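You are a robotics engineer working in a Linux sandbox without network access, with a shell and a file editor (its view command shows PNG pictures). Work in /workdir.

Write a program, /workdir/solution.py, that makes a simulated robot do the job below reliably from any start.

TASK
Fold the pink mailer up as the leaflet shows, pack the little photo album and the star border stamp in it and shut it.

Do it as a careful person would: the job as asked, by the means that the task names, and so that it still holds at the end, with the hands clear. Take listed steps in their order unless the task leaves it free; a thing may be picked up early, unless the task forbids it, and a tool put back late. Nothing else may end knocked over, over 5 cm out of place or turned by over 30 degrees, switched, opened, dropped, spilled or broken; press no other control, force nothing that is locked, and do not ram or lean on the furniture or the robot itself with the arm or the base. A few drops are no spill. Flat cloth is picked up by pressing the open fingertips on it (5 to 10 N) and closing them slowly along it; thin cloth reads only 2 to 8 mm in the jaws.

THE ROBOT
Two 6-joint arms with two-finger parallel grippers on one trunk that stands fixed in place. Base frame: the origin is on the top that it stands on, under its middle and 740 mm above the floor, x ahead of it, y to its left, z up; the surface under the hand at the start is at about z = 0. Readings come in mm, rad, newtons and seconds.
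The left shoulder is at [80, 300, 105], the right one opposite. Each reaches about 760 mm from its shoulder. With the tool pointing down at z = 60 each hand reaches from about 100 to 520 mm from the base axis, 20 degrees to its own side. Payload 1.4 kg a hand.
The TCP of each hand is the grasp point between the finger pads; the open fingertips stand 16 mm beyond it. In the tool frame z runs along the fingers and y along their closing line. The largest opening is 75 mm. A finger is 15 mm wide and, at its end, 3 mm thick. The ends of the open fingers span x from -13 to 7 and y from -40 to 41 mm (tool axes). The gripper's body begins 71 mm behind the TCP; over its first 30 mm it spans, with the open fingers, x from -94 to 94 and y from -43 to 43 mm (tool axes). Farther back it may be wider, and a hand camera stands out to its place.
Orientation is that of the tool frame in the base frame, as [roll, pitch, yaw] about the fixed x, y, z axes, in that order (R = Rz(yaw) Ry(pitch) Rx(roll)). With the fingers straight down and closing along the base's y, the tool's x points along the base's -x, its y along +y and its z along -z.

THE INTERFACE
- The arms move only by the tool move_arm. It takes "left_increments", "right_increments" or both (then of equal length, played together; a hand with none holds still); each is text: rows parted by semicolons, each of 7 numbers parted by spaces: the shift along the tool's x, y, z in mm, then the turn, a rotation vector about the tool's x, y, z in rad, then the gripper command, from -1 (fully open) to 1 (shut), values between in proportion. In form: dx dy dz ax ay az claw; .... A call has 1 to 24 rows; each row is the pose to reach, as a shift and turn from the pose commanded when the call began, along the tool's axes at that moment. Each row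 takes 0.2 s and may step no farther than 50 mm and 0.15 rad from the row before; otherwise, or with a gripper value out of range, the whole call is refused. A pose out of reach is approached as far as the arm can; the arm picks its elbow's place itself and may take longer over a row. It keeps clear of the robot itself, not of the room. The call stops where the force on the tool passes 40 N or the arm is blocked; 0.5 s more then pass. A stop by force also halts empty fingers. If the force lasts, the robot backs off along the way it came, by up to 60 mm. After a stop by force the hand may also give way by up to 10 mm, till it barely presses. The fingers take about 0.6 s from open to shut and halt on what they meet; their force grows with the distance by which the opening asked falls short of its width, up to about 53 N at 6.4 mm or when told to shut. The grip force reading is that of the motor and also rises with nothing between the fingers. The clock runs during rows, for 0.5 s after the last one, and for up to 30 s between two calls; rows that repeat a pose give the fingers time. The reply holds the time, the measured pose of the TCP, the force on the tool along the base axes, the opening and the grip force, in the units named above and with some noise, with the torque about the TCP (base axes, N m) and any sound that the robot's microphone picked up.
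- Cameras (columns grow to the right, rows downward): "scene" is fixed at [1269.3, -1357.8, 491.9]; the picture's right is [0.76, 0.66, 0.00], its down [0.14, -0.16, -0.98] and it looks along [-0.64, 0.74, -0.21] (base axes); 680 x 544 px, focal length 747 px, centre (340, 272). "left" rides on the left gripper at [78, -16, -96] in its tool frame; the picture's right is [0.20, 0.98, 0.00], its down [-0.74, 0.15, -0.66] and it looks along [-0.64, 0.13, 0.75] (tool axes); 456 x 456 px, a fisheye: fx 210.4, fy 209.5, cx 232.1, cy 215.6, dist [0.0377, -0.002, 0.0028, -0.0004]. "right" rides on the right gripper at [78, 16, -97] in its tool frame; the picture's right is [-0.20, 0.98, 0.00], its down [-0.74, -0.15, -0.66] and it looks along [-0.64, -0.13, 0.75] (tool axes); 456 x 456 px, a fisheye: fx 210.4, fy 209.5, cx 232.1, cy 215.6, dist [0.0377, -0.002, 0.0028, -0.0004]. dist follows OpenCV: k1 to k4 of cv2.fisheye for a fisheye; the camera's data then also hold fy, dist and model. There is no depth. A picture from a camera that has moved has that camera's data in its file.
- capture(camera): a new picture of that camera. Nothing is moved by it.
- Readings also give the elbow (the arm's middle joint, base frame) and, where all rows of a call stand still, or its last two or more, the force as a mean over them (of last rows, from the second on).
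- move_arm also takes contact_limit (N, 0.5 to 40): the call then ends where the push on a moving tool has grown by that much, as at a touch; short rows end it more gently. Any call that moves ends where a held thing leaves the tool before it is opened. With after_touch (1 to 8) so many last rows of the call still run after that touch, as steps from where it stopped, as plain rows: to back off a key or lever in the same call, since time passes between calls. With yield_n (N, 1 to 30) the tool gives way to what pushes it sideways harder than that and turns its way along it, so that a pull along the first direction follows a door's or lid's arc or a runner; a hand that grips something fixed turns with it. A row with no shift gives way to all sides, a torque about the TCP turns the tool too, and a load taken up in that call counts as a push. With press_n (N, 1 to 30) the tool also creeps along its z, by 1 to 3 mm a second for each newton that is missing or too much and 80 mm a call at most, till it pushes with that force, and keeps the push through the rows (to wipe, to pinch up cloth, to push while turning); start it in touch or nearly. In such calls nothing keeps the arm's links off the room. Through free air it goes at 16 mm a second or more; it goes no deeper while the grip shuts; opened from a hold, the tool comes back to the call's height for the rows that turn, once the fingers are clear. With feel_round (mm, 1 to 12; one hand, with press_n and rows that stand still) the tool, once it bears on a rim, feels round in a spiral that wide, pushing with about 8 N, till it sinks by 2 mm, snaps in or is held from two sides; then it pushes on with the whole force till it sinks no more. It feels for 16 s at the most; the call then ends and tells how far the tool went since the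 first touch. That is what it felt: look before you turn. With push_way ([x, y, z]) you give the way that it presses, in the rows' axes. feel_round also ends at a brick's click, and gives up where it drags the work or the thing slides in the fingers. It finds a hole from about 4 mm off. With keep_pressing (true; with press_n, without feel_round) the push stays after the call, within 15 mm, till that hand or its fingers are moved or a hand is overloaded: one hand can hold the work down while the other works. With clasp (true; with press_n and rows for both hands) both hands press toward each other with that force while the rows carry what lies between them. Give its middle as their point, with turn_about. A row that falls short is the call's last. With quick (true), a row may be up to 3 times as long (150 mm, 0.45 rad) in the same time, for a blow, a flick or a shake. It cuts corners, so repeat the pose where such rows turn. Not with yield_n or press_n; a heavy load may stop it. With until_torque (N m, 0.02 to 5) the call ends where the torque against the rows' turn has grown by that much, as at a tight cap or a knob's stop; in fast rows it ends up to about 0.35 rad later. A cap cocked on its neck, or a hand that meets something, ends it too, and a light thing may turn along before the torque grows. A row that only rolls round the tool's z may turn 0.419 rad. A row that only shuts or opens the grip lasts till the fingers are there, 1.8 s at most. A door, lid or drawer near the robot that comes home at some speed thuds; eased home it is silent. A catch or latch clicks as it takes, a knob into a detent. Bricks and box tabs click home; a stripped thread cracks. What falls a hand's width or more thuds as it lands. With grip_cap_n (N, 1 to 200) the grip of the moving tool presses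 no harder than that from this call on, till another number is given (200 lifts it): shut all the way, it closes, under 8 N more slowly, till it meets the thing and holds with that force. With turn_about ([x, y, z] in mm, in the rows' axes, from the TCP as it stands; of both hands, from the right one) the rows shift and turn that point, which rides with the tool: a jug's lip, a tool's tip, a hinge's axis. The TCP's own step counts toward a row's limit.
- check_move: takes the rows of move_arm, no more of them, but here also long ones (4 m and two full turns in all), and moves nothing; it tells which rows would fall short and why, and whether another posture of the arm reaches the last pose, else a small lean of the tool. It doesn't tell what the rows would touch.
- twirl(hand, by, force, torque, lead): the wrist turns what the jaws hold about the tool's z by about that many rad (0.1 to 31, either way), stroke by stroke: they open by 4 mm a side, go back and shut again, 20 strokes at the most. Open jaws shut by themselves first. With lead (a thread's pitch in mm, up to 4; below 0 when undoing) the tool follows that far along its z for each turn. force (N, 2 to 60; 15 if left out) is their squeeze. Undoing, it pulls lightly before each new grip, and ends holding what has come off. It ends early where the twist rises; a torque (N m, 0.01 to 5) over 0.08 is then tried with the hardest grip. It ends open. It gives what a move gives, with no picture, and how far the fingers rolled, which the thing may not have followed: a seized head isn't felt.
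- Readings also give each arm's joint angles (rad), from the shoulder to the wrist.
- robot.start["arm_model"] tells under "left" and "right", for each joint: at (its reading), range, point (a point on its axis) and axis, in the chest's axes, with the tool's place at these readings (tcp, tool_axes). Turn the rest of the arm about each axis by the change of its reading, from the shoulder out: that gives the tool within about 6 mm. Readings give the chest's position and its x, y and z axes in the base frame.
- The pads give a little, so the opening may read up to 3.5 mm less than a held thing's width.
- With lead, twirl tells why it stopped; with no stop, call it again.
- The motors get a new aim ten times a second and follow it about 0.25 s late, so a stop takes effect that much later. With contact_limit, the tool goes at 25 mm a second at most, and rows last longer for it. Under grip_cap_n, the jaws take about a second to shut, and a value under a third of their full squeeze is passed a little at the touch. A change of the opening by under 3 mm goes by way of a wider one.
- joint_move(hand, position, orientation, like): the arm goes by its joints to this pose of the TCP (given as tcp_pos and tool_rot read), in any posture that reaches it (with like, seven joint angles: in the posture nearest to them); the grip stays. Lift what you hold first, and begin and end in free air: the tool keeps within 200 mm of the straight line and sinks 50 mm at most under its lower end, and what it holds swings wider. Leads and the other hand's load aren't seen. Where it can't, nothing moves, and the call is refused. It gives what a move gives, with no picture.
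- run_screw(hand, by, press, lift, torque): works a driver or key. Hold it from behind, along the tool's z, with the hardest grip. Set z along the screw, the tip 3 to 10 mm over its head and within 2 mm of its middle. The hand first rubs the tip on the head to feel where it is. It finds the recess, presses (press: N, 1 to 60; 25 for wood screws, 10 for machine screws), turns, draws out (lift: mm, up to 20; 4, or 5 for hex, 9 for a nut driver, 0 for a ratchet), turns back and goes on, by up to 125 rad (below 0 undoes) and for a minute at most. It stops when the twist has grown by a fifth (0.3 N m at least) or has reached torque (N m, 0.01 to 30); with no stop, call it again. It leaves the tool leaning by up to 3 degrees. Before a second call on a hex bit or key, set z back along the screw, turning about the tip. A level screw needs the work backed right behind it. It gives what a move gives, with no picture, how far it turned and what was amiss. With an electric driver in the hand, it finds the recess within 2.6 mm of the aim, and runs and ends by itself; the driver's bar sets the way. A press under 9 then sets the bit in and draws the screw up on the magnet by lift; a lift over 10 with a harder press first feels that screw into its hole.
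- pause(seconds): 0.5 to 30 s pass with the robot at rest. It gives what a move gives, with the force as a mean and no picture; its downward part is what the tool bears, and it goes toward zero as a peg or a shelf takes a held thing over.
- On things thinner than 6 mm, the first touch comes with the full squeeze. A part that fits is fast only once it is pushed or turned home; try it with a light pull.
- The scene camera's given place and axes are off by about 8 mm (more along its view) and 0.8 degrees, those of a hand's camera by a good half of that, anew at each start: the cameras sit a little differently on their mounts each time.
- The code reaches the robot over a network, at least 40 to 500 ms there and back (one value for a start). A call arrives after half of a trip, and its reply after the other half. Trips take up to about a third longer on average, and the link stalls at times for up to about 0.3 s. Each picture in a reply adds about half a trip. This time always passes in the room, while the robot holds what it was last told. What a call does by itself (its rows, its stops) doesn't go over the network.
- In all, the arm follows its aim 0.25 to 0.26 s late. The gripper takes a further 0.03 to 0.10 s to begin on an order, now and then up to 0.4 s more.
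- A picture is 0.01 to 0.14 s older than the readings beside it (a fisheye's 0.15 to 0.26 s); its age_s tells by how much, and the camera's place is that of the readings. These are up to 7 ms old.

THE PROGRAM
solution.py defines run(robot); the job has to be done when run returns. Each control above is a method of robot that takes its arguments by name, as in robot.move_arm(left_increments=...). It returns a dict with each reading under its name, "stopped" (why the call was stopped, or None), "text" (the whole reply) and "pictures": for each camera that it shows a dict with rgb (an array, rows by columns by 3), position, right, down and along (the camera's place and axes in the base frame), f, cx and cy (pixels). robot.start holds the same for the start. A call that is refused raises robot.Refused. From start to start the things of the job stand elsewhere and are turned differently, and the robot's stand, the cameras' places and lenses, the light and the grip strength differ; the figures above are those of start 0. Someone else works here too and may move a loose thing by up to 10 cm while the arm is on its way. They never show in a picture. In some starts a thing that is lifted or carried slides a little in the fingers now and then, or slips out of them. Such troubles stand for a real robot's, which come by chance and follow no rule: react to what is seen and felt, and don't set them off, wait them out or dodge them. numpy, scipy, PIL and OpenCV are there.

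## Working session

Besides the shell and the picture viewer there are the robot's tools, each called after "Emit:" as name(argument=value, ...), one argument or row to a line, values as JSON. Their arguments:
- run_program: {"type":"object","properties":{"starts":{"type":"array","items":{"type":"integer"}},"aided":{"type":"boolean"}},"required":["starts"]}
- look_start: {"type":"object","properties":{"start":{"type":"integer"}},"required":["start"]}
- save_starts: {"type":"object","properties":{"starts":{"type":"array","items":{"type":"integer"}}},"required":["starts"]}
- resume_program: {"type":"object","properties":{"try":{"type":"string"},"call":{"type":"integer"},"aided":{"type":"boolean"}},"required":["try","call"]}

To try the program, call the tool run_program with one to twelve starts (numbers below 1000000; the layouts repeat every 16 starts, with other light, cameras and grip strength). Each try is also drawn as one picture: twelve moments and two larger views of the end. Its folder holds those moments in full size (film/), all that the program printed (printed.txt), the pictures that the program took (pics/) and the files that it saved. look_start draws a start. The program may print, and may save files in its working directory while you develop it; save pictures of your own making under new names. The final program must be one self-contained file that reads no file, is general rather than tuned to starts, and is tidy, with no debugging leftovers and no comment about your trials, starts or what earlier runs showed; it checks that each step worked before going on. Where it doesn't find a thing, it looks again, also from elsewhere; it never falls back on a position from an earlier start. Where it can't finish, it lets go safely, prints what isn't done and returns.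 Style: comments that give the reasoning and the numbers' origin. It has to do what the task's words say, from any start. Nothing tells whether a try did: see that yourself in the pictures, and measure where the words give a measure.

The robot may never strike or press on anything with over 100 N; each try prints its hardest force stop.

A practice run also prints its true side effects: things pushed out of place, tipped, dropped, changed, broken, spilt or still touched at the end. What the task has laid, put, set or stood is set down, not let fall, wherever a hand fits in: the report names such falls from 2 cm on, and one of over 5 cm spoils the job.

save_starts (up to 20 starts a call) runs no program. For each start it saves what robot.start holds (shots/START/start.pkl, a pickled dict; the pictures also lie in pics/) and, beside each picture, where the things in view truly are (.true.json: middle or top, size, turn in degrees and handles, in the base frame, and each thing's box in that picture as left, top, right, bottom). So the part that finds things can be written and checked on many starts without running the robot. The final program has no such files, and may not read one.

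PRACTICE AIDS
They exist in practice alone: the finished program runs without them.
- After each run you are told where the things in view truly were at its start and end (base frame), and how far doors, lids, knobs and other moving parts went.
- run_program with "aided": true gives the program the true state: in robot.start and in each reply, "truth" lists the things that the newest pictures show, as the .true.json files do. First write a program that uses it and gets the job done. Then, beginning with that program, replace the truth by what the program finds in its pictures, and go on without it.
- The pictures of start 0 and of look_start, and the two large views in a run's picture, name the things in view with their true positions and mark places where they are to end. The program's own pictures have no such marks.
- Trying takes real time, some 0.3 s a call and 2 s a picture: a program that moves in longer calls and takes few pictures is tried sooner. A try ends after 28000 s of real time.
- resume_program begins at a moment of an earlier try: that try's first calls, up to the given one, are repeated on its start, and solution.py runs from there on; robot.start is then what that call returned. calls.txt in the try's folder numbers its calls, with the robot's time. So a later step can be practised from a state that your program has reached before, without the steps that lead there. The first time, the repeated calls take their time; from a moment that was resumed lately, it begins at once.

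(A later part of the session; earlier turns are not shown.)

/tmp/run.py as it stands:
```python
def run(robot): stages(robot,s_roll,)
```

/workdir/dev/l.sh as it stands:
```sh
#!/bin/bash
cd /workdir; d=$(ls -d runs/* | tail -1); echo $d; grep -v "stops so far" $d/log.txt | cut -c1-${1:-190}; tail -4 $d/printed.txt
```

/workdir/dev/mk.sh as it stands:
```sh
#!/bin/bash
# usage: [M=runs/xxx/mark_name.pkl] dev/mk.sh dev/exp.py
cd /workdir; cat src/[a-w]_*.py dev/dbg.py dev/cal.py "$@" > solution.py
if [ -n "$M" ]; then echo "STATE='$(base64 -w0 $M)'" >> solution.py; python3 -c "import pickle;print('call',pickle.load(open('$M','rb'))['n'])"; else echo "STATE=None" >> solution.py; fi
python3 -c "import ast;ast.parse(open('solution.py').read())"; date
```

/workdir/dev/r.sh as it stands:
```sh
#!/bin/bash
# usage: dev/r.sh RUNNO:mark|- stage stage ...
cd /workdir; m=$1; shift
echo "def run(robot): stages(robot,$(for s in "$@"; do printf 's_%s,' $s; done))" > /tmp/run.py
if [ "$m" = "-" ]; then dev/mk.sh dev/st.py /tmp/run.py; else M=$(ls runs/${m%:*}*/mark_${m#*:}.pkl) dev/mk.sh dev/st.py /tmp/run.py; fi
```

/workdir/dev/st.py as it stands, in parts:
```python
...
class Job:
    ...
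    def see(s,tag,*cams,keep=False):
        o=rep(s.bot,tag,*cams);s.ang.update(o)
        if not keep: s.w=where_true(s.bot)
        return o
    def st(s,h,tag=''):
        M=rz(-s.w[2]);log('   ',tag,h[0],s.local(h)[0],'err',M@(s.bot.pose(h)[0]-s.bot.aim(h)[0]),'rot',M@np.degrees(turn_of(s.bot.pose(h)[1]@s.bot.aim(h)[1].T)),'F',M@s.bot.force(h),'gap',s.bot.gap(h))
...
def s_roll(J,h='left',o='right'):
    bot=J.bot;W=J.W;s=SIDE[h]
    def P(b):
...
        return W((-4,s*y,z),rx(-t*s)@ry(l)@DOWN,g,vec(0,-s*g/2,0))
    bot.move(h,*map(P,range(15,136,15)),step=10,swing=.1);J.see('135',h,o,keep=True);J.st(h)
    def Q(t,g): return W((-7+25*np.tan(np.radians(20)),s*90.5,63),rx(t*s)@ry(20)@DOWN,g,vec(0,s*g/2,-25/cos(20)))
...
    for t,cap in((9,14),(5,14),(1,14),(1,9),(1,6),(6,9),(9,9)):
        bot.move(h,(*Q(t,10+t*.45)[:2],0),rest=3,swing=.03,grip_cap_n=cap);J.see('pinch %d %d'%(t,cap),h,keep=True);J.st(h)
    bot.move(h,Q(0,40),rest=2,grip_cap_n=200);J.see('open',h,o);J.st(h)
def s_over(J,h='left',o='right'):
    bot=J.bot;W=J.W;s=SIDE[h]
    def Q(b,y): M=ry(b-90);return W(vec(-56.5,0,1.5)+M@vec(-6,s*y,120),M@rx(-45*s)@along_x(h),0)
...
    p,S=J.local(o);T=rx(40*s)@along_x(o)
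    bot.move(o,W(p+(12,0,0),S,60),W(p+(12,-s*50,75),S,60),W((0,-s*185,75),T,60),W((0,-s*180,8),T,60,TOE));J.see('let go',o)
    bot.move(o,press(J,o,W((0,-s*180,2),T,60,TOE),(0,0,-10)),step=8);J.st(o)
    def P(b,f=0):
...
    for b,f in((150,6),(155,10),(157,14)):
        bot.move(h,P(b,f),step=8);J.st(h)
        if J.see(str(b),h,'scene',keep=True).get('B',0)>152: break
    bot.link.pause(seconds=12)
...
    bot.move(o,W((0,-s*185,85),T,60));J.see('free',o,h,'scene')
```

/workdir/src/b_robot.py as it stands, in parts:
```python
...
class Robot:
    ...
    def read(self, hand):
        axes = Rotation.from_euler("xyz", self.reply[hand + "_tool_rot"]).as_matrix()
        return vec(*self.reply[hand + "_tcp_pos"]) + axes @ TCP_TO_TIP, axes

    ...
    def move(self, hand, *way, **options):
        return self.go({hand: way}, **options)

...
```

```bash
cd /workdir; dev/l.sh
```

```text
runs/037_start11
== s_roll
[170] 135 B=86 F=87 L=1 be+=89 box=282,-3,2,-3,0 fe+=89 in+=26 out+=88 top+=98 w+=1
     l [-6.6 75.  45.2] err [-2.6 -2.3  4.2] rot [-1.3  0.7  0.2] F [0.3 0.  2.4] gap 41.9
[173] 28 B=86 F=87 L=1 be+=89 box=282,-3,2,-2,0 fe+=89 in+=57 out+=89 top+=95 w+=1
     l [-9.8 81.3 39.9] err [-2.8  0.2  3.7] rot [-0.4  0.8 -0.4] F [0.8 0.9 2. ] gap 27.4
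[175] pinch 9 14 B=86 F=87 L=1 be+=90 box=282,-3,2,-2,0 fe+=90 in+=63 out+=90 top+=97 w+=1
     l [-8.4 84.  39.6] err [-1.4 -3.5  2.4] rot [-1.   0.5  0.2] F [ 2.2 -2.2  4.2] gap 21.5
[177] pinch 5 14 B=86 F=87 L=1 be+=90 box=282,-3,2,-2,0 fe+=90 in+=69 out+=90 top+=92 w+=1
     l [-8.5 83.8 39.3] err [-1.4 -2.8  1.7] rot [-1.   0.8  0.2] F [-2.1  0.4  0.3] gap 19.0
[179] pinch 1 14 B=86 F=87 L=1 be+=89 box=282,-3,2,-2,0 fe+=89 in+=75 out+=89 top+=90 w+=1
     l [-8.9 84.8 39.6] err [-1.9 -0.9  1.7] rot [-0.4  0.8  0.3] F [ 2.1 -1.9  2.5] gap 16.8
[181] pinch 1 9 B=86 F=87 L=1 be+=89 box=282,-3,2,-2,0 fe+=89 in+=75 out+=89 top+=89 w+=1
     l [-8.9 84.8 39.6] err [-1.9 -0.9  1.7] rot [-0.4  0.8  0.3] F [ 1.6 -1.4  1.8] gap 16.8
[183] pinch 1 6 B=86 F=87 be+=89 box=282,-3,2,-2,0 fe+=89 in+=75 out+=89 top+=89 w+=1
     l [-8.9 84.8 39.6] err [-1.9 -0.9  1.7] rot [-0.4  0.8  0.3] F [ 0.9 -1.8  2.4] gap 16.5
[185] pinch 6 9 B=86 F=87 be+=90 box=282,-3,2,-3,0 fe+=90 in+=80 out+=90 top+=85 w+=1
     l [-9.2 83.8 40.3] err [-2.2 -3.1  2.8] rot [-1.9  0.9 -0.6] F [-3.4  1.3  0.1] gap 17.0
[187] pinch 9 9 B=86 F=87 be+=90 box=282,-3,2,-3,0 fe+=90 in+=80 out+=90 top+=84 w+=1
     l [-9.6 83.9 40.5] err [-2.6 -3.6  3.3] rot [-2.5  0.8 -0.7] F [-0.2  0.8  3.2] gap 17.7
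[190] open B=86 F=87 be+=89 box=282,-3,2,-3,0 fe+=89 in+=60 out+=89 top+=76 w+=1
     l [-8.5 73.3 38.9] err [-1.5  2.8  0.9] rot [ 0.8  0.8 -0.1] F [ 1.9 -0.6  0.3] gap 40.2
MARK roll 190
```

```bash
cd /workdir; python3 - <<'E'
s=open('dev/st.py').read()
a=s.index("    for t,cap in((9,14)");b=s.index("def s_over")
s=s[:a]+'''    for mode in range(4):
        bot.move(h,Q(9,27),Q(9,21),Q(6,16),Q(3,12),Q(0,8),Q(-1,4),rest=1,grip_cap_n=200);J.see('pinch',h,o,keep=True)
        if mode==0: bot.move(h,*[Q(0,g) for g in np.linspace(4,14,24)])
        if mode==1:
            for cap in (20,10,6,3,1.5): bot.move(h,(None,None,0),rest=5,grip_cap_n=cap);J.see('cap %d'%cap,h,keep=True);J.st(h)
        if mode==2:
            for t in(4,8,11): bot.move(h,(*Q(t,10+.45*t)[:2],0),rest=2,grip_cap_n=15);J.see('roll %d'%t,h,keep=True);J.st(h)
        if mode==3:
            for dz in(-4,-9):
                P=Q(2,10);bot.move(h,(P[0]+(0,0,dz),P[1],0),step=2,rest=2,grip_cap_n=7);J.see('dz %d'%dz,h,keep=True);J.st(h)
        bot.move(h,Q(0,30),rest=2,grip_cap_n=200);a=J.see('open',h,o,keep=True)
        if a['in+']+a['top+']>170: break
'''+s[b:]
open('dev/st.py','w').write(s)
E
dev/r.sh 035:raise roll
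```

```text
call 167
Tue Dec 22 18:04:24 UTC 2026
```

Emit:
resume_program(
  try="035_start11",
  call=167,
  aided=true,
)

```text
start 11: the program ran to its end; ended at 334 s after 41 calls; force stops 0; side effects: swap box front is still touched; picture: runs/038_start11/film.png
truly, at the start (base frame, mm): pink mailer middle [224.0, -24.0, 2.0], turned 68.0 degrees; little photo album middle [201.0, -413.0, 10.0], turned 134.0 degrees; pink mailer inside top [220.0, -22.0, 3.0], turned 68.0 degrees; star border stamp middle [283.0, 299.0, 11.0], turned 151.0 degrees; pink mailer right inner wall middle [295.0, 151.0, 2.0], turned to 0.0 degrees (shut 90.0, open 0.0); pink mailer right wall top middle [282.0, 120.0, 2.0], turned to 0.0 degrees (shut 90.0, open 0.0); pink mailer right outer wall middle [269.0, 87.0, 2.0], turned to -0.0 degrees (shut 90.0, open 0.0); pink mailer right front ear middle [345.0, 45.0, 2.0], turned to -0.0 degrees (shut 90.0, open 0.0); pink mailer right back ear middle [185.0, 111.0, 2.0], turned to 0.0 degrees (shut 90.0, open 0.0); pink mailer left inner wall middle [152.0, -199.0, 2.0], turned to 0.0 degrees (shut 90.0, open 0.0); pink mailer left wall top middle [165.0, -167.0, 2.0], turned to 0.0 degrees (shut 90.0, open 0.0); pink mailer left front ear middle [262.0, -158.0, 2.0], turned to -0.0 degrees (shut 90.0, open 0.0); pink mailer right lid wing middle [100.0, 135.0, 2.0], turned to 0.0 degrees (shut 90.0, open 0.0); pink mailer left outer wall middle [178.0, -135.0, 2.0], turned to -0.0 degrees (shut 90.0, open 0.0); pink mailer front wall middle [305.0, -57.0, 2.0], turned to 0.0 degrees (shut 90.0, open 0.0); pink mailer back wall middle [142.0, 10.0, 2.0], turned to -0.0 degrees (shut 90.0, open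 0.0)
truly, at the end (base frame, mm): pink mailer middle [282.0, -2.0, 2.0], turned 87.0 degrees; little photo album middle [201.0, -413.0, 10.0], turned 134.0 degrees; pink mailer inside top [278.0, -2.0, 3.0], turned 87.0 degrees; star border stamp middle [283.0, 299.0, 11.0], turned 150.0 degrees; pink mailer right wall top middle [286.0, 83.0, 65.0], turned to 75.5 degrees (shut 90.0, open 0.0); pink mailer right inner wall middle [286.0, 79.0, 35.0], turned to 103.6 degrees (shut 90.0, open 0.0); pink mailer right outer wall middle [287.0, 86.0, 33.0], turned to 89.7 degrees (shut 90.0, open 0.0); pink mailer right back ear middle [253.0, 84.0, 33.0], turned to 89.5 degrees (shut 90.0, open 0.0); pink mailer left front ear middle [335.0, -115.0, 32.0], turned to 0.6 degrees (shut 90.0, open 0.0); pink mailer front wall middle [341.0, -5.0, 33.0], turned to 86.6 degrees (shut 90.0, open 0.0); pink mailer left outer wall middle [277.0, -122.0, 2.0], turned to 0.6 degrees (shut 90.0, open 0.0); pink mailer right lid wing middle [224.0, 101.0, 120.0], turned to 1.1 degrees (shut 90.0, open 0.0); pink mailer back wall middle [224.0, 0.0, 33.0], turned to 85.9 degrees (shut 90.0, open 0.0); pink mailer left wall top middle [275.0, -157.0, 2.0], turned to 0.6 degrees (shut 90.0, open 0.0); pink mailer lid middle [218.0, 1.0, 119.0], turned to 0.9 degrees (shut 90.0, open 0.0); pink mailer left back ear middle [212.0, -108.0, 31.0], turned to -14.2 degrees (shut 90.0, open 0.0)
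truly, parts that move: pink mailer right inner wall turns from 90 (shut) to 0 (open) degrees: 0 at the start, 0 to 118.7 on the way, 103.6 at the end; pink mailer right wall top turns from 90 (shut) to 0 (open) degrees: 0 at the start, 0 to 98.5 on the way, 75.5 at the end; pink mailer right outer wall turns from 90 (shut) to 0 (open) degrees: -0 at the start, -0 to 90.4 on the way, 89.7 at the end; pink mailer right front ear turns from 90 (shut) to 0 (open) degrees: -0 at the start, -0 to 90 on the way, 89.5 at the end; pink mailer right back ear turns from 90 (shut) to 0 (open) degrees: 0 at the start, 0 to 90 on the way, 89.5 at the end; pink mailer left inner wall turns from 90 (shut) to 0 (open) degrees: 0 at the start, 0 to 0 on the way, 0 at the end; pink mailer left wall top turns from 90 (shut) to 0 (open) degrees: 0 at the start, 0 to 0.6 on the way, 0.6 at the end; pink mailer left front ear turns from 90 (shut) to 0 (open) degrees: -0 at the start, -0 to 0.6 on the way, 0.6 at the end
```

```bash
cd /workdir; dev/l.sh
```

```text
runs/038_start11
== s_roll
[170] 135 B=86 F=87 L=1 be+=90 box=282,-3,2,-3,0 fe+=89 in+=26 out+=88 top+=98 w+=1
     l [-6.6 74.5 44.9] err [-2.5 -2.7  3.9] rot [-1.1  1.   0. ] F [-2.1  1.1  2.4] gap 42.0
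[173] 28 B=86 F=87 L=1 be+=90 box=282,-3,2,-2,0 fe+=90 in+=54 out+=90 top+=98 w+=1
     l [-10.1  80.5  39.6] err [-3.1 -0.6  3.4] rot [-0.4  0.8 -0.2] F [-2.9  2.4  0.9] gap 26.9
[176] pinch B=86 F=87 L=1 be+=90 box=282,-3,2,-2,0 fe+=90 in+=111 out+=90 top+=69 w+=1
[180] open B=86 F=87 be+=89 box=282,-3,2,-2,0 fe+=89 in+=77 out+=89 top+=68 w+=1
[183] pinch B=86 F=87 be+=90 box=282,-3,2,-2,0 fe+=90 in+=115 out+=90 top+=65 w+=1
[185] cap 20 B=86 F=87 be+=90 box=282,-3,2,-2,0 fe+=90 in+=115 out+=90 top+=65 w+=1
     l [-8.1 87.3 39.6] err [-1.  -0.8  1.5] rot [-0.1  0.2  0.5] F [ 3.6 -3.8  2. ] gap 8.4
[187] cap 10 B=86 F=87 be+=90 box=282,-3,2,-2,0 fe+=90 in+=115 out+=90 top+=65 w+=1
     l [-8.2 87.3 39.6] err [-1.1 -0.8  1.5] rot [-0.1  0.2  0.5] F [ 2.8 -3.5  2.4] gap 8.4
[189] cap 6 B=86 F=87 be+=90 box=282,-3,2,-2,0 fe+=90 in+=115 out+=90 top+=65 w+=1
     l [-8.1 87.4 39.6] err [-1.  -0.7  1.5] rot [-0.1  0.2  0.5] F [ 3.1 -2.3  2.4] gap 8.4
[191] cap 3 B=86 F=87 be+=90 box=282,-3,2,-2,0 fe+=90 in+=115 out+=90 top+=64 w+=1
     l [-8.1 87.5 39.6] err [-1.  -0.6  1.5] rot [-0.1  0.2  0.5] F [ 1.8 -1.4  1.5] gap 8.4
[193] cap 1 B=86 F=87 be+=90 box=282,-3,2,-2,0 fe+=90 in+=115 out+=90 top+=64 w+=1
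     l [-8.2 87.5 39.6] err [-1.1 -0.6  1.5] rot [-0.1  0.2  0.5] F [ 2.8 -2.7  1.7] gap 8.4
[196] open B=86 F=87 be+=89 box=282,-3,2,-2,0 fe+=89 in+=82 out+=89 top+=64 w+=1
[199] pinch B=86 F=87 be+=90 box=282,-3,2,-2,0 fe+=90 in+=119 out+=90 top+=61 w+=1
[201] roll 4 B=86 F=87 be+=90 box=282,-2,2,-3,0 fe+=90 in+=113 out+=90 top+=67 w+=1
     l [-7.6 86.8 38.9] err [-0.6  0.4  1.2] rot [-0.5  0.2 -0.6] F [ 3.2 -0.8  4.6] gap 9.0
[203] roll 8 B=86 F=87 be+=90 box=282,-2,2,-3,0 fe+=90 in+=108 out+=90 top+=72 w+=1
     l [-7.5 87.2 38.5] err [-0.5 -0.   1.2] rot [-1.   0.3 -0.8] F [-2.2  3.9  1.6] gap 10.6
[205] roll 11 B=86 F=87 be+=90 box=282,-2,2,-3,0 fe+=90 in+=104 out+=90 top+=76 w+=1
     l [-7.2 87.9 38.9] err [-0.8  0.3  2.3] rot [-1.1  0.5 -0.8] F [-1.2  4.8  2.1] gap 12.0
[208] open B=86 F=87 be+=90 box=282,-2,2,-3,0 fe+=90 in+=104 out+=90 top+=76 w+=1
MARK roll 208
```

```bash
cd /workdir && ls . src dev runs | head -100 && cat src/a_core.py src/b_robot.py
```

```text
.:
all_scene.png
dev
geo0.py
leaf.png
m.png
m2.png
pics
rect.py
rect9.png
rect_all.png
runs
shots
solution.py
src
start0
top9.png

dev:
cal.py
dbg.py
dry.py
e1.py
e10.py
e11.py
e12.py
e2.py
e3.py
e4.py
e5.py
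e6.py
e7.py
e8.py
e9.py
fits.pkl
flatfit.py
geo.py
kin.py
kin2.py
kin3.py
l.sh
lib0.py
mk.sh
mont.py
r.sh
shape.py
st.py
stiff.py
tips.py

runs:
002_start7
003_start11
004_start11
005_start11
006_start11
007_start11
008_start11
009_start11
010_start11
011_start11
011_start15
012_start11
013_start11
014_start11
015_start11
016_start11
017_start11
018_start11
019_start11
020_start11
021_start11
022_start11
023_start11
024_start11
025_start11
026_start11
027_start11
028_start11
029_start11
030_start11
031_start11
032_start11
033_start11
034_start11
035_start11
036_start11
037_start11
038_start11

src:
a_core.py
b_robot.py
c_flat.py
d_box.py
import re

import cv2
import numpy as np
from scipy.ndimage import map_coordinates
from scipy.optimize import least_squares
from scipy.spatial.transform import Rotation

HANDS = ("left", "right")
SIDE = {"left": 1, "right": -1}


class Failed(Exception):
    """A step did not work and trying again did not help."""


# ---------------------------------------------------------------- geometry

def vec(*values):
    return np.array(values, float)


def turn(vector):
    """Rotation matrix of a rotation vector in rad."""
    return cv2.Rodrigues(np.asarray(vector, float))[0]


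def turn_of(matrix):
    return Rotation.from_matrix(matrix).as_rotvec()


def rx(degrees):
    return turn([np.radians(degrees), 0, 0])


def ry(degrees):
    return turn([0, np.radians(degrees), 0])


def rz(degrees):
    return turn([0, 0, np.radians(degrees)])


def sin(degrees):
    return np.sin(np.radians(degrees))


def cos(degrees):
    return np.cos(np.radians(degrees))


def nearest_rotation(matrix):
    u, _, v = np.linalg.svd(matrix)
    return u @ v


DOWN = np.diag([-1.0, 1.0, -1.0])

# ---------------------------------------------------------------- the arms

# Link lengths in mm, measured between the joint axes of robot.start["arm_model"].
ARM_FOOT, SHOULDER_OUT, SHOULDER_UP = vec(60, 300, 0), 20.0, 105.0
UPPER_ARM, FOREARM, FOREARM_BEND, WRIST_LINK = 264.0, 252.3, 0.2402, 74.0
WRIST_TO_TCP = vec(44.2, 0, 166.3)
JOINT_LOW = vec(-2.583, -1.535, 0.035, -1.535, 0.035, -2.059)
JOINT_HIGH = vec(3.019, 2.059, 3.054, 1.535, 3.106, 2.059)
# All poses below are those of the middle of the fingers' end, 16 mm beyond the TCP.
TCP_TO_TIP = vec(0, 0, 16)


def forward(side, q):
    """Fingertip position and tool axes at six joint angles."""
    plane = turn([0, 0, -side * q[0]])
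    slopes = vec(q[1], q[1] + q[2] - FOREARM_BEND, q[1] + q[2] + q[3])
    lengths = vec(UPPER_ARM, FOREARM, WRIST_LINK)
    wrist = ARM_FOOT * (1, side, 1) + plane @ vec(
        SHOULDER_OUT + lengths @ np.sin(slopes), 0, SHOULDER_UP + lengths @ np.cos(slopes))
    axes = (plane @ turn([0, slopes[2] - np.pi, 0]) @ turn([side * (q[4] - np.pi / 2), 0, 0])
            @ turn([0, 0, side * q[5]]) @ DOWN)
    return wrist + axes @ (WRIST_TO_TCP + TCP_TO_TIP), axes


def inverse(side, tip, axes):
    """Joint angles, elbow up, for a fingertip pose; out of reach the arm is stretched."""
    wrist = tip - axes @ (WRIST_TO_TCP + TCP_TO_TIP) - ARM_FOOT * (1, side, 1)
    bearing = np.arctan2(wrist[1], wrist[0])
    local = turn([0, 0, -bearing]) @ axes @ DOWN
    pitch = np.arctan2(local[0, 2], local[2, 2]) + np.pi
    lean, roll = -np.arcsin(local[1, 2]), np.arctan2(local[1, 0], local[1, 1])
    out = np.hypot(*wrist[:2]) - SHOULDER_OUT - WRIST_LINK * np.sin(pitch)
    up = wrist[2] - SHOULDER_UP - WRIST_LINK * np.cos(pitch)
    bend = np.arccos(np.clip((out ** 2 + up ** 2 - UPPER_ARM ** 2 - FOREARM ** 2)
                             / (2 * UPPER_ARM * FOREARM), -1, 1))
    shoulder = np.arctan2(out, up) - np.arctan2(FOREARM * np.sin(bend), UPPER_ARM + FOREARM * np.cos(bend))
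    elbow = bend + FOREARM_BEND
    return vec(-side * bearing, shoulder, elbow, pitch - shoulder - elbow, np.pi / 2 + side * lean, side * roll)


def gravity_load(side, q):
    """Rough torque of the arm's weight on each joint in N m; the joints give in proportion."""
    def energy(a):
        slopes = vec(a[1], a[1] + a[2] - FOREARM_BEND, a[1] + a[2] + a[3])
        # Weight times lever of all that each link carries, for links of about 1 kg each.
        return vec(7.8, 4.7, 1.05) @ np.cos(slopes) + 0.5 * forward(side, a)[1][2, 2]
    return np.array([(energy(q) - energy(q + step)) / 1e-4 for step in 1e-4 * np.eye(6)])


# The hand cameras as the interface gives them: place from the fingertip, and right, down, along.
CAMERA_PLACE = {"left": vec(78, -16.3, -112.7), "right": vec(78, 16.3, -112.3)}
CAMERA_AXES = {hand: nearest_rotation(np.array([[side * 0.203, 0.979, 0], [-0.739, side * 0.153, -0.656],
                                                [-0.643, side * 0.133, 0.754]]).T)
               for hand, side in SIDE.items()}
# A finger ends in a chisel edge from tool x = -6 (heel) to 7 (toe, on the camera's side).
TOE, HEEL = vec(7, 0, 0), vec(-6, 0, 0)
WIDE = 75.0
# Joint stiffness in N m per rad, from the readings' torque against the lag behind the command.
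STIFFNESS = vec(350, 400, 350, 14, 13.5, 10)


def pushing(hand, tip, axes, force):
    """The pose to command so that the fingertip, held at this pose, pushes with this force."""
    side = SIDE[hand]
    q = inverse(side, tip, axes)
    torque = [(forward(side, q + step)[0] - forward(side, q - step)[0]) @ force / 0.2 for step in 1e-4 * np.eye(6)]
    return forward(side, q + torque / STIFFNESS)


class Arm:
    """Turns readings into true poses and true poses into commands."""

    def __init__(self, hand):
        self.hand, self.side = hand, SIDE[hand]
        self.set_errors(np.zeros(18))

    def set_errors(self, errors):
        """Joint offsets (degrees), give (degrees per N m), camera turn (degrees) and shift (mm)."""
        self.offset, self.give = np.radians(errors[:6]), np.radians(errors[6:12])
        self.camera_axes = turn(np.radians(errors[12:15])) @ CAMERA_AXES[self.hand]
        self.camera_place = CAMERA_PLACE[self.hand] + errors[15:18]

    def true_pose(self, tip, axes):
        q = inverse(self.side, tip, axes)
        return forward(self.side, q + self.offset + self.give * gravity_load(self.side, q))

    def joints_for(self, tip, axes):
        q = inverse(self.side, tip, axes)
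        return q - self.offset - self.give * gravity_load(self.side, q)

    def command_for(self, tip, axes):
        return forward(self.side, np.clip(self.joints_for(tip, axes), JOINT_LOW + 0.02, JOINT_HIGH - 0.02))


class View:
    """A picture with its camera."""

    def __init__(self, picture, arm=None):
        self.lens, self.arm = picture, arm
        self.rgb = cv2.GaussianBlur(np.asarray(picture["rgb"], np.float32), (0, 0), 0.6)
        self.bright = self.rgb.mean(2)
        # Pink has more red than its green and blue call for; white, grey, wood and tan have not.
        self.pink = self.rgb @ np.float32([1, -1.7, 0.7])
        self.place = np.array(picture["position"], float)
        self.axes = nearest_rotation(np.stack([picture[k] for k in ("right", "down", "along")], 1))
        if arm:
            axes = self.axes @ CAMERA_AXES[arm.hand].T
            self.read = self.place - axes @ CAMERA_PLACE[arm.hand], axes
            self.correct()

    def correct(self):
        tip, axes = self.arm.true_pose(*self.read)
        self.place, self.axes = tip + axes @ self.arm.camera_place, axes @ self.arm.camera_axes

    def pixels(self, points, shift=None):
        """Where points show; shift moves the camera by three angles (degrees) and three lengths."""
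        place, axes = self.shifted(shift)
        x, y, z = np.moveaxis((points - place) @ axes, -1, 0)
        if self.arm:
            aside = np.hypot(x, y) + 1e-9
            scale = self.bent(np.arctan2(aside, z)) / aside
        else:
            scale = 1 / np.maximum(z, 1)
        lens = self.lens
        return np.stack([lens["cx"] + lens["f"] * scale * x, lens["cy"] + lens.get("fy", lens["f"]) * scale * y], -1)

    def shifted(self, shift):
        if shift is None:
            return self.place, self.axes
        return self.place + shift[3:], turn(np.radians(shift[:3])) @ self.axes

    def bent(self, angle):
        return angle * np.polyval([*self.lens["dist"][::-1], 1], angle ** 2)

    def sample(self, layer, pixels):
        return map_coordinates(layer, [pixels[..., 1], pixels[..., 0]], order=1)


class Robot:
    """Moves the fingertips along true poses: (tip, axes, opening), where None keeps a part."""

    def __init__(self, robot):
        self.link, self.reply = robot, robot.start
        self.arms = {hand: Arm(hand) for hand in HANDS}
        self.sent = {hand: self.read(hand) for hand in HANDS}
        self.opening = {hand: min(WIDE, max(0, self.gap(hand))) for hand in HANDS}

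    def read(self, hand):
        axes = Rotation.from_euler("xyz", self.reply[hand + "_tool_rot"]).as_matrix()
        return vec(*self.reply[hand + "_tcp_pos"]) + axes @ TCP_TO_TIP, axes

    def pose(self, hand):
        return self.arms[hand].true_pose(*self.read(hand))

    def aim(self, hand):
        return self.arms[hand].true_pose(*self.sent[hand])

    def force(self, hand):
        return vec(*self.reply[hand + "_contact_force"])

    def gap(self, hand):
        return self.reply[hand + "_opening"]

    def look(self, camera):
        return View(self.link.capture(camera=camera)["pictures"][camera], self.arms.get(camera))

    def go(self, ways, step=30.0, swing=0.12, rest=0, **options):
        """Play the hands' lists of poses together, in rows of at most step mm and swing rad."""
        rows = {hand: [(*self.aim(hand), self.opening[hand])] for hand in ways}
        for i in range(max(map(len, ways.values()))):
            legs = {}
            for hand, way in ways.items():
                begin = rows[hand][-1]
                end = [b if e is None else e for b, e in zip(begin, way[min(i, len(way) - 1)])]
                legs[hand] = begin, end[0] - begin[0], turn_of(end[1] @ begin[1].T), end[2] - begin[2]
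            count = int(np.ceil(max(max(np.linalg.norm(shift) / step, np.linalg.norm(twist) / swing, abs(grip) / 25, 1)
                                    for _, shift, twist, grip in legs.values())))
            for hand, ((tip, axes, opening), shift, twist, grip) in legs.items():
                rows[hand] += [(tip + part * shift, turn(part * twist) @ axes, opening + part * grip)
                               for part in np.arange(1, count + 1) / count]
        rows = {hand: own[1:] + own[-1:] * rest for hand, own in rows.items()}
        while any(rows.values()):
            done = self.play({hand: own[:24] for hand, own in rows.items()}, options)
            if not done:
                return False
            rows = {hand: own[done:] for hand, own in rows.items()}
        return True

    def play(self, rows, options):
        """Send rows and tell how many of them are done; 0 where something was in the way."""
        texts = {}
        for hand, own in rows.items():
            origin, frame = self.sent[hand]
            lines = []
            for tip, axes, opening in own:
                tip, axes = self.sent[hand] = self.arms[hand].command_for(tip, axes)
                self.opening[hand] = opening
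                row = *frame.T @ (tip - axes @ TCP_TO_TIP - origin) + TCP_TO_TIP, *turn_of(frame.T @ axes)
                lines.append(" ".join("%.5f" % value for value in (*row, np.clip(1 - 2 * opening / WIDE, -1, 1))))
            texts[hand + "_increments"] = "; ".join(lines)
        self.reply = self.link.move_arm(**texts, **options)
        text, stopped = self.reply["text"], self.reply["stopped"]
        cut_short = [hand for hand in rows if stopped or hand + " hand out of reach" in text]
        # The robot then commands about the pose where it stands.
        self.sent.update({hand: self.read(hand) for hand in cut_short})
        # Card that only brushes past both fingers counts as a held thing that has left them.
        brushed = re.search(r"stopped in row (\d+).*held thing left", text)
        return max(1, int(brushed[1]) - 1) if brushed else 0 if cut_short else len(lines)

    def move(self, hand, *way, **options):
        return self.go({hand: way}, **options)

    def jump(self, hand, tip, axes):
        """A joint move in free air; it also makes the commanded pose known exactly."""
        tip, axes = self.arms[hand].command_for(tip, axes)
        self.reply = self.link.joint_move(hand=hand, position=(tip - axes @ TCP_TO_TIP).tolist(),
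                                          orientation=Rotation.from_matrix(axes).as_euler("xyz").tolist())
        self.sent[hand] = tip, axes
```

```bash
cd /workdir && cat dev/st.py
```

```text
HOME=vec(290,0,0)
class Job:
    def __init__(s,robot):
        s.bot=Robot(Spy(robot));s.w=None;s.ang={}
    def W(s,p,R,g=None,at=vec(0,0,0),w=None):
        w=s.w if w is None else w;M=rz(w[2]);return placed(w,p)-M@R@at,M@R,g
    def local(s,h):
        p,R=s.bot.pose(h);M=rz(-s.w[2]);return M@(p-(s.w[0],s.w[1],0)),M@R
    def see(s,tag,*cams,keep=False):
        o=rep(s.bot,tag,*cams);s.ang.update(o)
        if not keep: s.w=where_true(s.bot)
        return o
    def st(s,h,tag=''):
        M=rz(-s.w[2]);log('   ',tag,h[0],s.local(h)[0],'err',M@(s.bot.pose(h)[0]-s.bot.aim(h)[0]),'rot',M@np.degrees(turn_of(s.bot.pose(h)[1]@s.bot.aim(h)[1].T)),'F',M@s.bot.force(h),'gap',s.bot.gap(h))
def along_x(h): return rz(-90*SIDE[h])@DOWN
def pad(h,g): return vec(0,-SIDE[h]*g/2,0)   # pad on the -x side
def s_cal(J): J.w=do_cal(J.bot)
def s_front(J,h='right'):
    bot=J.bot;Y=40*SIDE[h];R0=along_x(h);I=pad(h,75);W=J.W
    for k in range(6):
        bot.move(h,W((49,Y,60),R0,75,I));a=J.see('look',h).get('F',0)
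        if a>28: break
        R=ry(2.5)@R0;z=-7
        bot.move(h,W((49,Y,9),R,75,I),W((49,Y,z),R,75,I),step=10);J.st(h)
        bot.move(h,(None,None,50),rest=1,grip_cap_n=14);J.st(h)
        T=(6,12,20) if a<4 else (10,20,30,40,50,58)
        bot.move(h,*[W((49-5*sin(t),Y,z-8*sin(t)**2),ry(-t)@R0,45,I) for t in T],swing=.1);J.st(h);J.see('rolled',h,keep=True)
        if J.ang['F']>60: bot.link.pause(seconds=8)
        bot.move(h,W((49,Y,5),ry(-T[-1])@R0,75,I),W((44,Y,30),ry(-T[-1]*.8)@R0,75,I))
def hold_axes(h): return rx(-32*SIDE[h])@along_x(h)
def press(J,h,P,F): return (*pushing(h,P[0],P[1],rz(J.w[2])@vec(*F)),P[2])
def s_grip(J,h='right',y=58):
    bot=J.bot;Y=y*SIDE[h];R=hold_axes(h);W=J.W;a=J.ang['F'];lean=np.interp(a,(35,60),(20,0))
    def P(k):
        g=75*(1-k)+3*k;return W((53+2*k,Y,17),ry(lean*(1-k))@R,g,pad(h,g))
    bot.move(h,W((62,Y+25*SIDE[h],80),ry(lean)@R,75,pad(h,75)),*[P(k) for k in np.linspace(0,1,11)],step=12,rest=2,grip_cap_n=25);J.st(h)
    bot.move(h,(None,None,0),rest=1,grip_cap_n=200);J.st(h);J.see('gripped',h)
def carry(J,h,w,dz=-2):
    bot=J.bot;p,R=J.local(h)
    bot.move(h,J.W(p+(0,0,6),R),J.W(p+(0,0,6),R,w=w),J.W(p+(0,0,dz),R,w=w),step=15,swing=.06);J.w=w;J.see('carried',h,'scene');J.st(h)
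def s_back(J,h='right',o='left'):
    bot=J.bot;p,R=J.local(h);carry(J,h,vec(330,-20,3),0);H=vec(56.5,0,1.5);W=J.W
    RL=ry(-30)@rx(-18)@along_x(o)
    bot.move(o,W((-88,72,50),RL,0,TOE),W((-80,72,8),RL,0,TOE));bot.move(o,W((-80,72,1),RL,0,TOE),press(J,o,W((-80,72,2),RL,0,TOE),(3,0,-14)),step=5);J.st(o)
    def P(th,c=0,f=0):
        t=np.interp(th,(0,90,145),(0,12,48));u=vec(cos(th),0,sin(th));q=vec(-56.5,0,1.5)+113*u
        return press(J,h,W(q+ry(-t)@(p-H),ry(-t)@R),-c*u+f*vec(-u[2],0,u[0]))
    bot.move(h,*[P(t,0,2) for t in range(0,61,10)],P(70,2,2.5),P(80,4,3),P(95,6,3),step=15);J.st(h);J.st(o);J.see('95','scene',keep=True)
    bot.move(o,W((-84,72,8),RL,0,TOE),W((-110,95,30),RL,0,TOE),W((-115,150,60),RL,0,TOE),W((-110,250,150),along_x(o),0))
    J.see('left','scene',keep=True);J.st(h)
    bot.move(h,*[P(t,5,3) for t in range(100,131,10)],step=15);J.st(h);J.see('130','scene',keep=True)
    for t,c,f in ((138,3,5),(140,7,8),(141,11,11)):
        bot.move(h,P(t,c,f),step=15);J.st(h)
        if J.see(str(t),o,'scene',keep=True).get('L',0)>3: break
    bot.link.pause(seconds=25)
    bot.move(h,*[P(t) for t in range(130,-1,-10)],step=20);J.st(h);J.see('down',h,'scene')
    carry(J,h,HOME)
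def stages(robot,*fs):
    J=Job(robot)
    if STATE: J.__dict__.update(restore(J.bot))
    for f in fs:
        log('==',f.__name__)
        try: f(J)
        except Exception as e:
            import traceback;log('FAIL',repr(e),[(t.name,t.lineno) for t in traceback.extract_tb(e.__traceback__)][1:4]);return
        mark(J.bot,f.__name__[2:],**{k:v for k,v in J.__dict__.items() if k!='bot'})
def across(h,tilt=0): return rx(-tilt*SIDE[h])@DOWN
def s_ears(J,h='left',o='right'):
    bot=J.bot;W=J.W;s=SIDE[h]
    p,R=J.local(o);bot.move(o,press(J,o,W(p-(0,0,2),R),(0,0,-8)));J.see('pressed',o);J.st(o)
    def E(k,e,z,r=38):
        d=3+(4,8)[k<0]*abs(cos(e));return vec(k*(56.5-r*sin(e)+d*cos(e)),s*(85+r*cos(e)+d*sin(e)),z)
    R=rx(-42*s)@along_x(h)
    bot.move(h,W((0,s*190,150),R,0),W(E(1,-25,100),R,0),*[W(E(1,e,32),R) for e in range(-25,156,15)],step=20);J.st(h);J.see('fe',h,o,keep=True)
    bot.link.pause(seconds=8)
    bot.move(h,*[W(E(1,e,32),R) for e in (130,100,70)],W((0,s*150,90),R));J.see('fe free',h,o)
    R=across(h,45)
    bot.move(h,W((-30,s*155,40),R),W((-84,s*148,16),R),W((-84,s*128,16),R),step=25)
    bot.move(h,*[W(E(-1,e,16),R) for e in range(-20,91,10)],step=15);J.st(h);J.see('be90',o,keep=True)
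    bot.move(h,*[W(E(-1,e,14,np.interp(e,(90,155),(34,42))),rz(s*np.interp(e,(90,155),(0,15)))@R) for e in (100,115,130,145,155)],step=15);J.st(h);J.see('be',h,o,keep=True)
    bot.link.pause(seconds=8)
    bot.move(h,*[W(E(-1,e,16),R) for e in (130,100,70)],W((-20,s*150,60),R));J.see('be free',h,o,'scene')
def s_raise(J,h='left',o='right'):
    bot=J.bot;W=J.W;s=SIDE[h];R=across(h,52)
    bot.move(h,W((-50,s*160,115),R),W((-105,s*145,120),R),W((-105,s*118,120),R),W((-58,s*118,120),R),W((-75,s*150,120),R),W((10,s*250,40),R),W((10,s*250,9),R));J.see('Bup',o)
    p,S=J.local(o);M=rx(5*s);c=vec(0,-s*220,0)
    bot.move(o,W(c+M@(p-c)+(0,0,6),M@S));J.see('tipped',o,h,keep=True);J.st(o)
    bot.move(h,W((10,s*203,9),R),step=15)
    S=ry(2)@hold_axes(o);bot.move(o,W(p,S),press(J,o,W(p,S),(0,0,-10)));J.see('down',o,h);J.st(o)
    bot.move(h,*[W((0,s*(88.2+112*cos(a)+4*sin(a)),1.5+112*sin(a)-4*cos(a)),R) for a in range(10,91,10)],step=20);J.see('up',h,o,'scene');J.st(h)
def s_roll(J,h='left',o='right'):
    bot=J.bot;W=J.W;s=SIDE[h]
    def P(b):
        r=np.interp(b,(0,90,135,180),(48,45,36,27));t=np.interp(b,(0,90,135,180),(52,15,0,0));l=np.interp(b,(0,70),(0,20))
        y=np.interp(b,(0,180),(88,81.4))-r*sin(b)+2*cos(b);z=65+r*cos(b)+2*sin(b);g=max(0,np.interp(b,(0,60,115,150,180),(90,106,104,94,92))-y)
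        return W((-4,s*y,z),rx(-t*s)@ry(l)@DOWN,g,vec(0,-s*g/2,0))
    bot.move(h,*map(P,range(15,136,15)),step=10,swing=.1);J.see('135',h,o,keep=True);J.st(h)
    def Q(t,g): return W((-7+25*np.tan(np.radians(20)),s*90.5,63),rx(t*s)@ry(20)@DOWN,g,vec(0,s*g/2,-25/cos(20)))
    bot.move(h,Q(8,40),Q(9,27),step=10,swing=.1);J.see('28',h,o,keep=True);J.st(h)
    for mode in range(4):
        bot.move(h,Q(9,27),Q(9,21),Q(6,16),Q(3,12),Q(0,8),Q(-1,4),rest=1,grip_cap_n=200);J.see('pinch',h,o,keep=True)
        if mode==0: bot.move(h,*[Q(0,g) for g in np.linspace(4,14,24)])
        if mode==1:
            for cap in (20,10,6,3,1.5): bot.move(h,(None,None,0),rest=5,grip_cap_n=cap);J.see('cap %d'%cap,h,keep=True);J.st(h)
        if mode==2:
            for t in(4,8,11): bot.move(h,(*Q(t,10+.45*t)[:2],0),rest=2,grip_cap_n=15);J.see('roll %d'%t,h,keep=True);J.st(h)
        if mode==3:
            for dz in(-4,-9):
                P=Q(2,10);bot.move(h,(P[0]+(0,0,dz),P[1],0),step=2,rest=2,grip_cap_n=7);J.see('dz %d'%dz,h,keep=True);J.st(h)
        bot.move(h,Q(0,30),rest=2,grip_cap_n=200);a=J.see('open',h,o,keep=True)
        if a['in+']+a['top+']>170: break
def s_over(J,h='left',o='right'):
    bot=J.bot;W=J.W;s=SIDE[h]
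    def Q(b,y): M=ry(b-90);return W(vec(-56.5,0,1.5)+M@vec(-6,s*y,120),M@rx(-45*s)@along_x(h),0)
    bot.move(h,Q(54,112),Q(75,112),Q(100,112),Q(66,112));J.see('Bup',o)
    p,S=J.local(o);T=rx(40*s)@along_x(o)
    bot.move(o,W(p+(12,0,0),S,60),W(p+(12,-s*50,75),S,60),W((0,-s*185,75),T,60),W((0,-s*180,8),T,60,TOE));J.see('let go',o)
    bot.move(o,press(J,o,W((0,-s*180,2),T,60,TOE),(0,0,-10)),step=8);J.st(o)
    def P(b,f=0):
        n=vec(sin(b),0,cos(b));return press(J,h,W(vec(-56.5-48*cos(b),s*50,1.5+48*sin(b))-3.5*n,ry(np.interp(b,(75,110),(-48,-25)))@rx(-27*s)@along_x(h),0,TOE),f*n)
    bot.move(h,P(60),*[P(b,2) for b in range(75,136,12)],step=15);J.see('135',o,'scene',keep=True);J.st(h)
    for b,f in((150,6),(155,10),(157,14)):
        bot.move(h,P(b,f),step=8);J.st(h)
        if J.see(str(b),h,'scene',keep=True).get('B',0)>152: break
    bot.link.pause(seconds=12)
    bot.move(h,*[P(b) for b in range(135,59,-15)],Q(60,112),Q(70,160),step=20)
    bot.move(o,W((0,-s*185,85),T,60));J.see('free',o,h,'scene')
```

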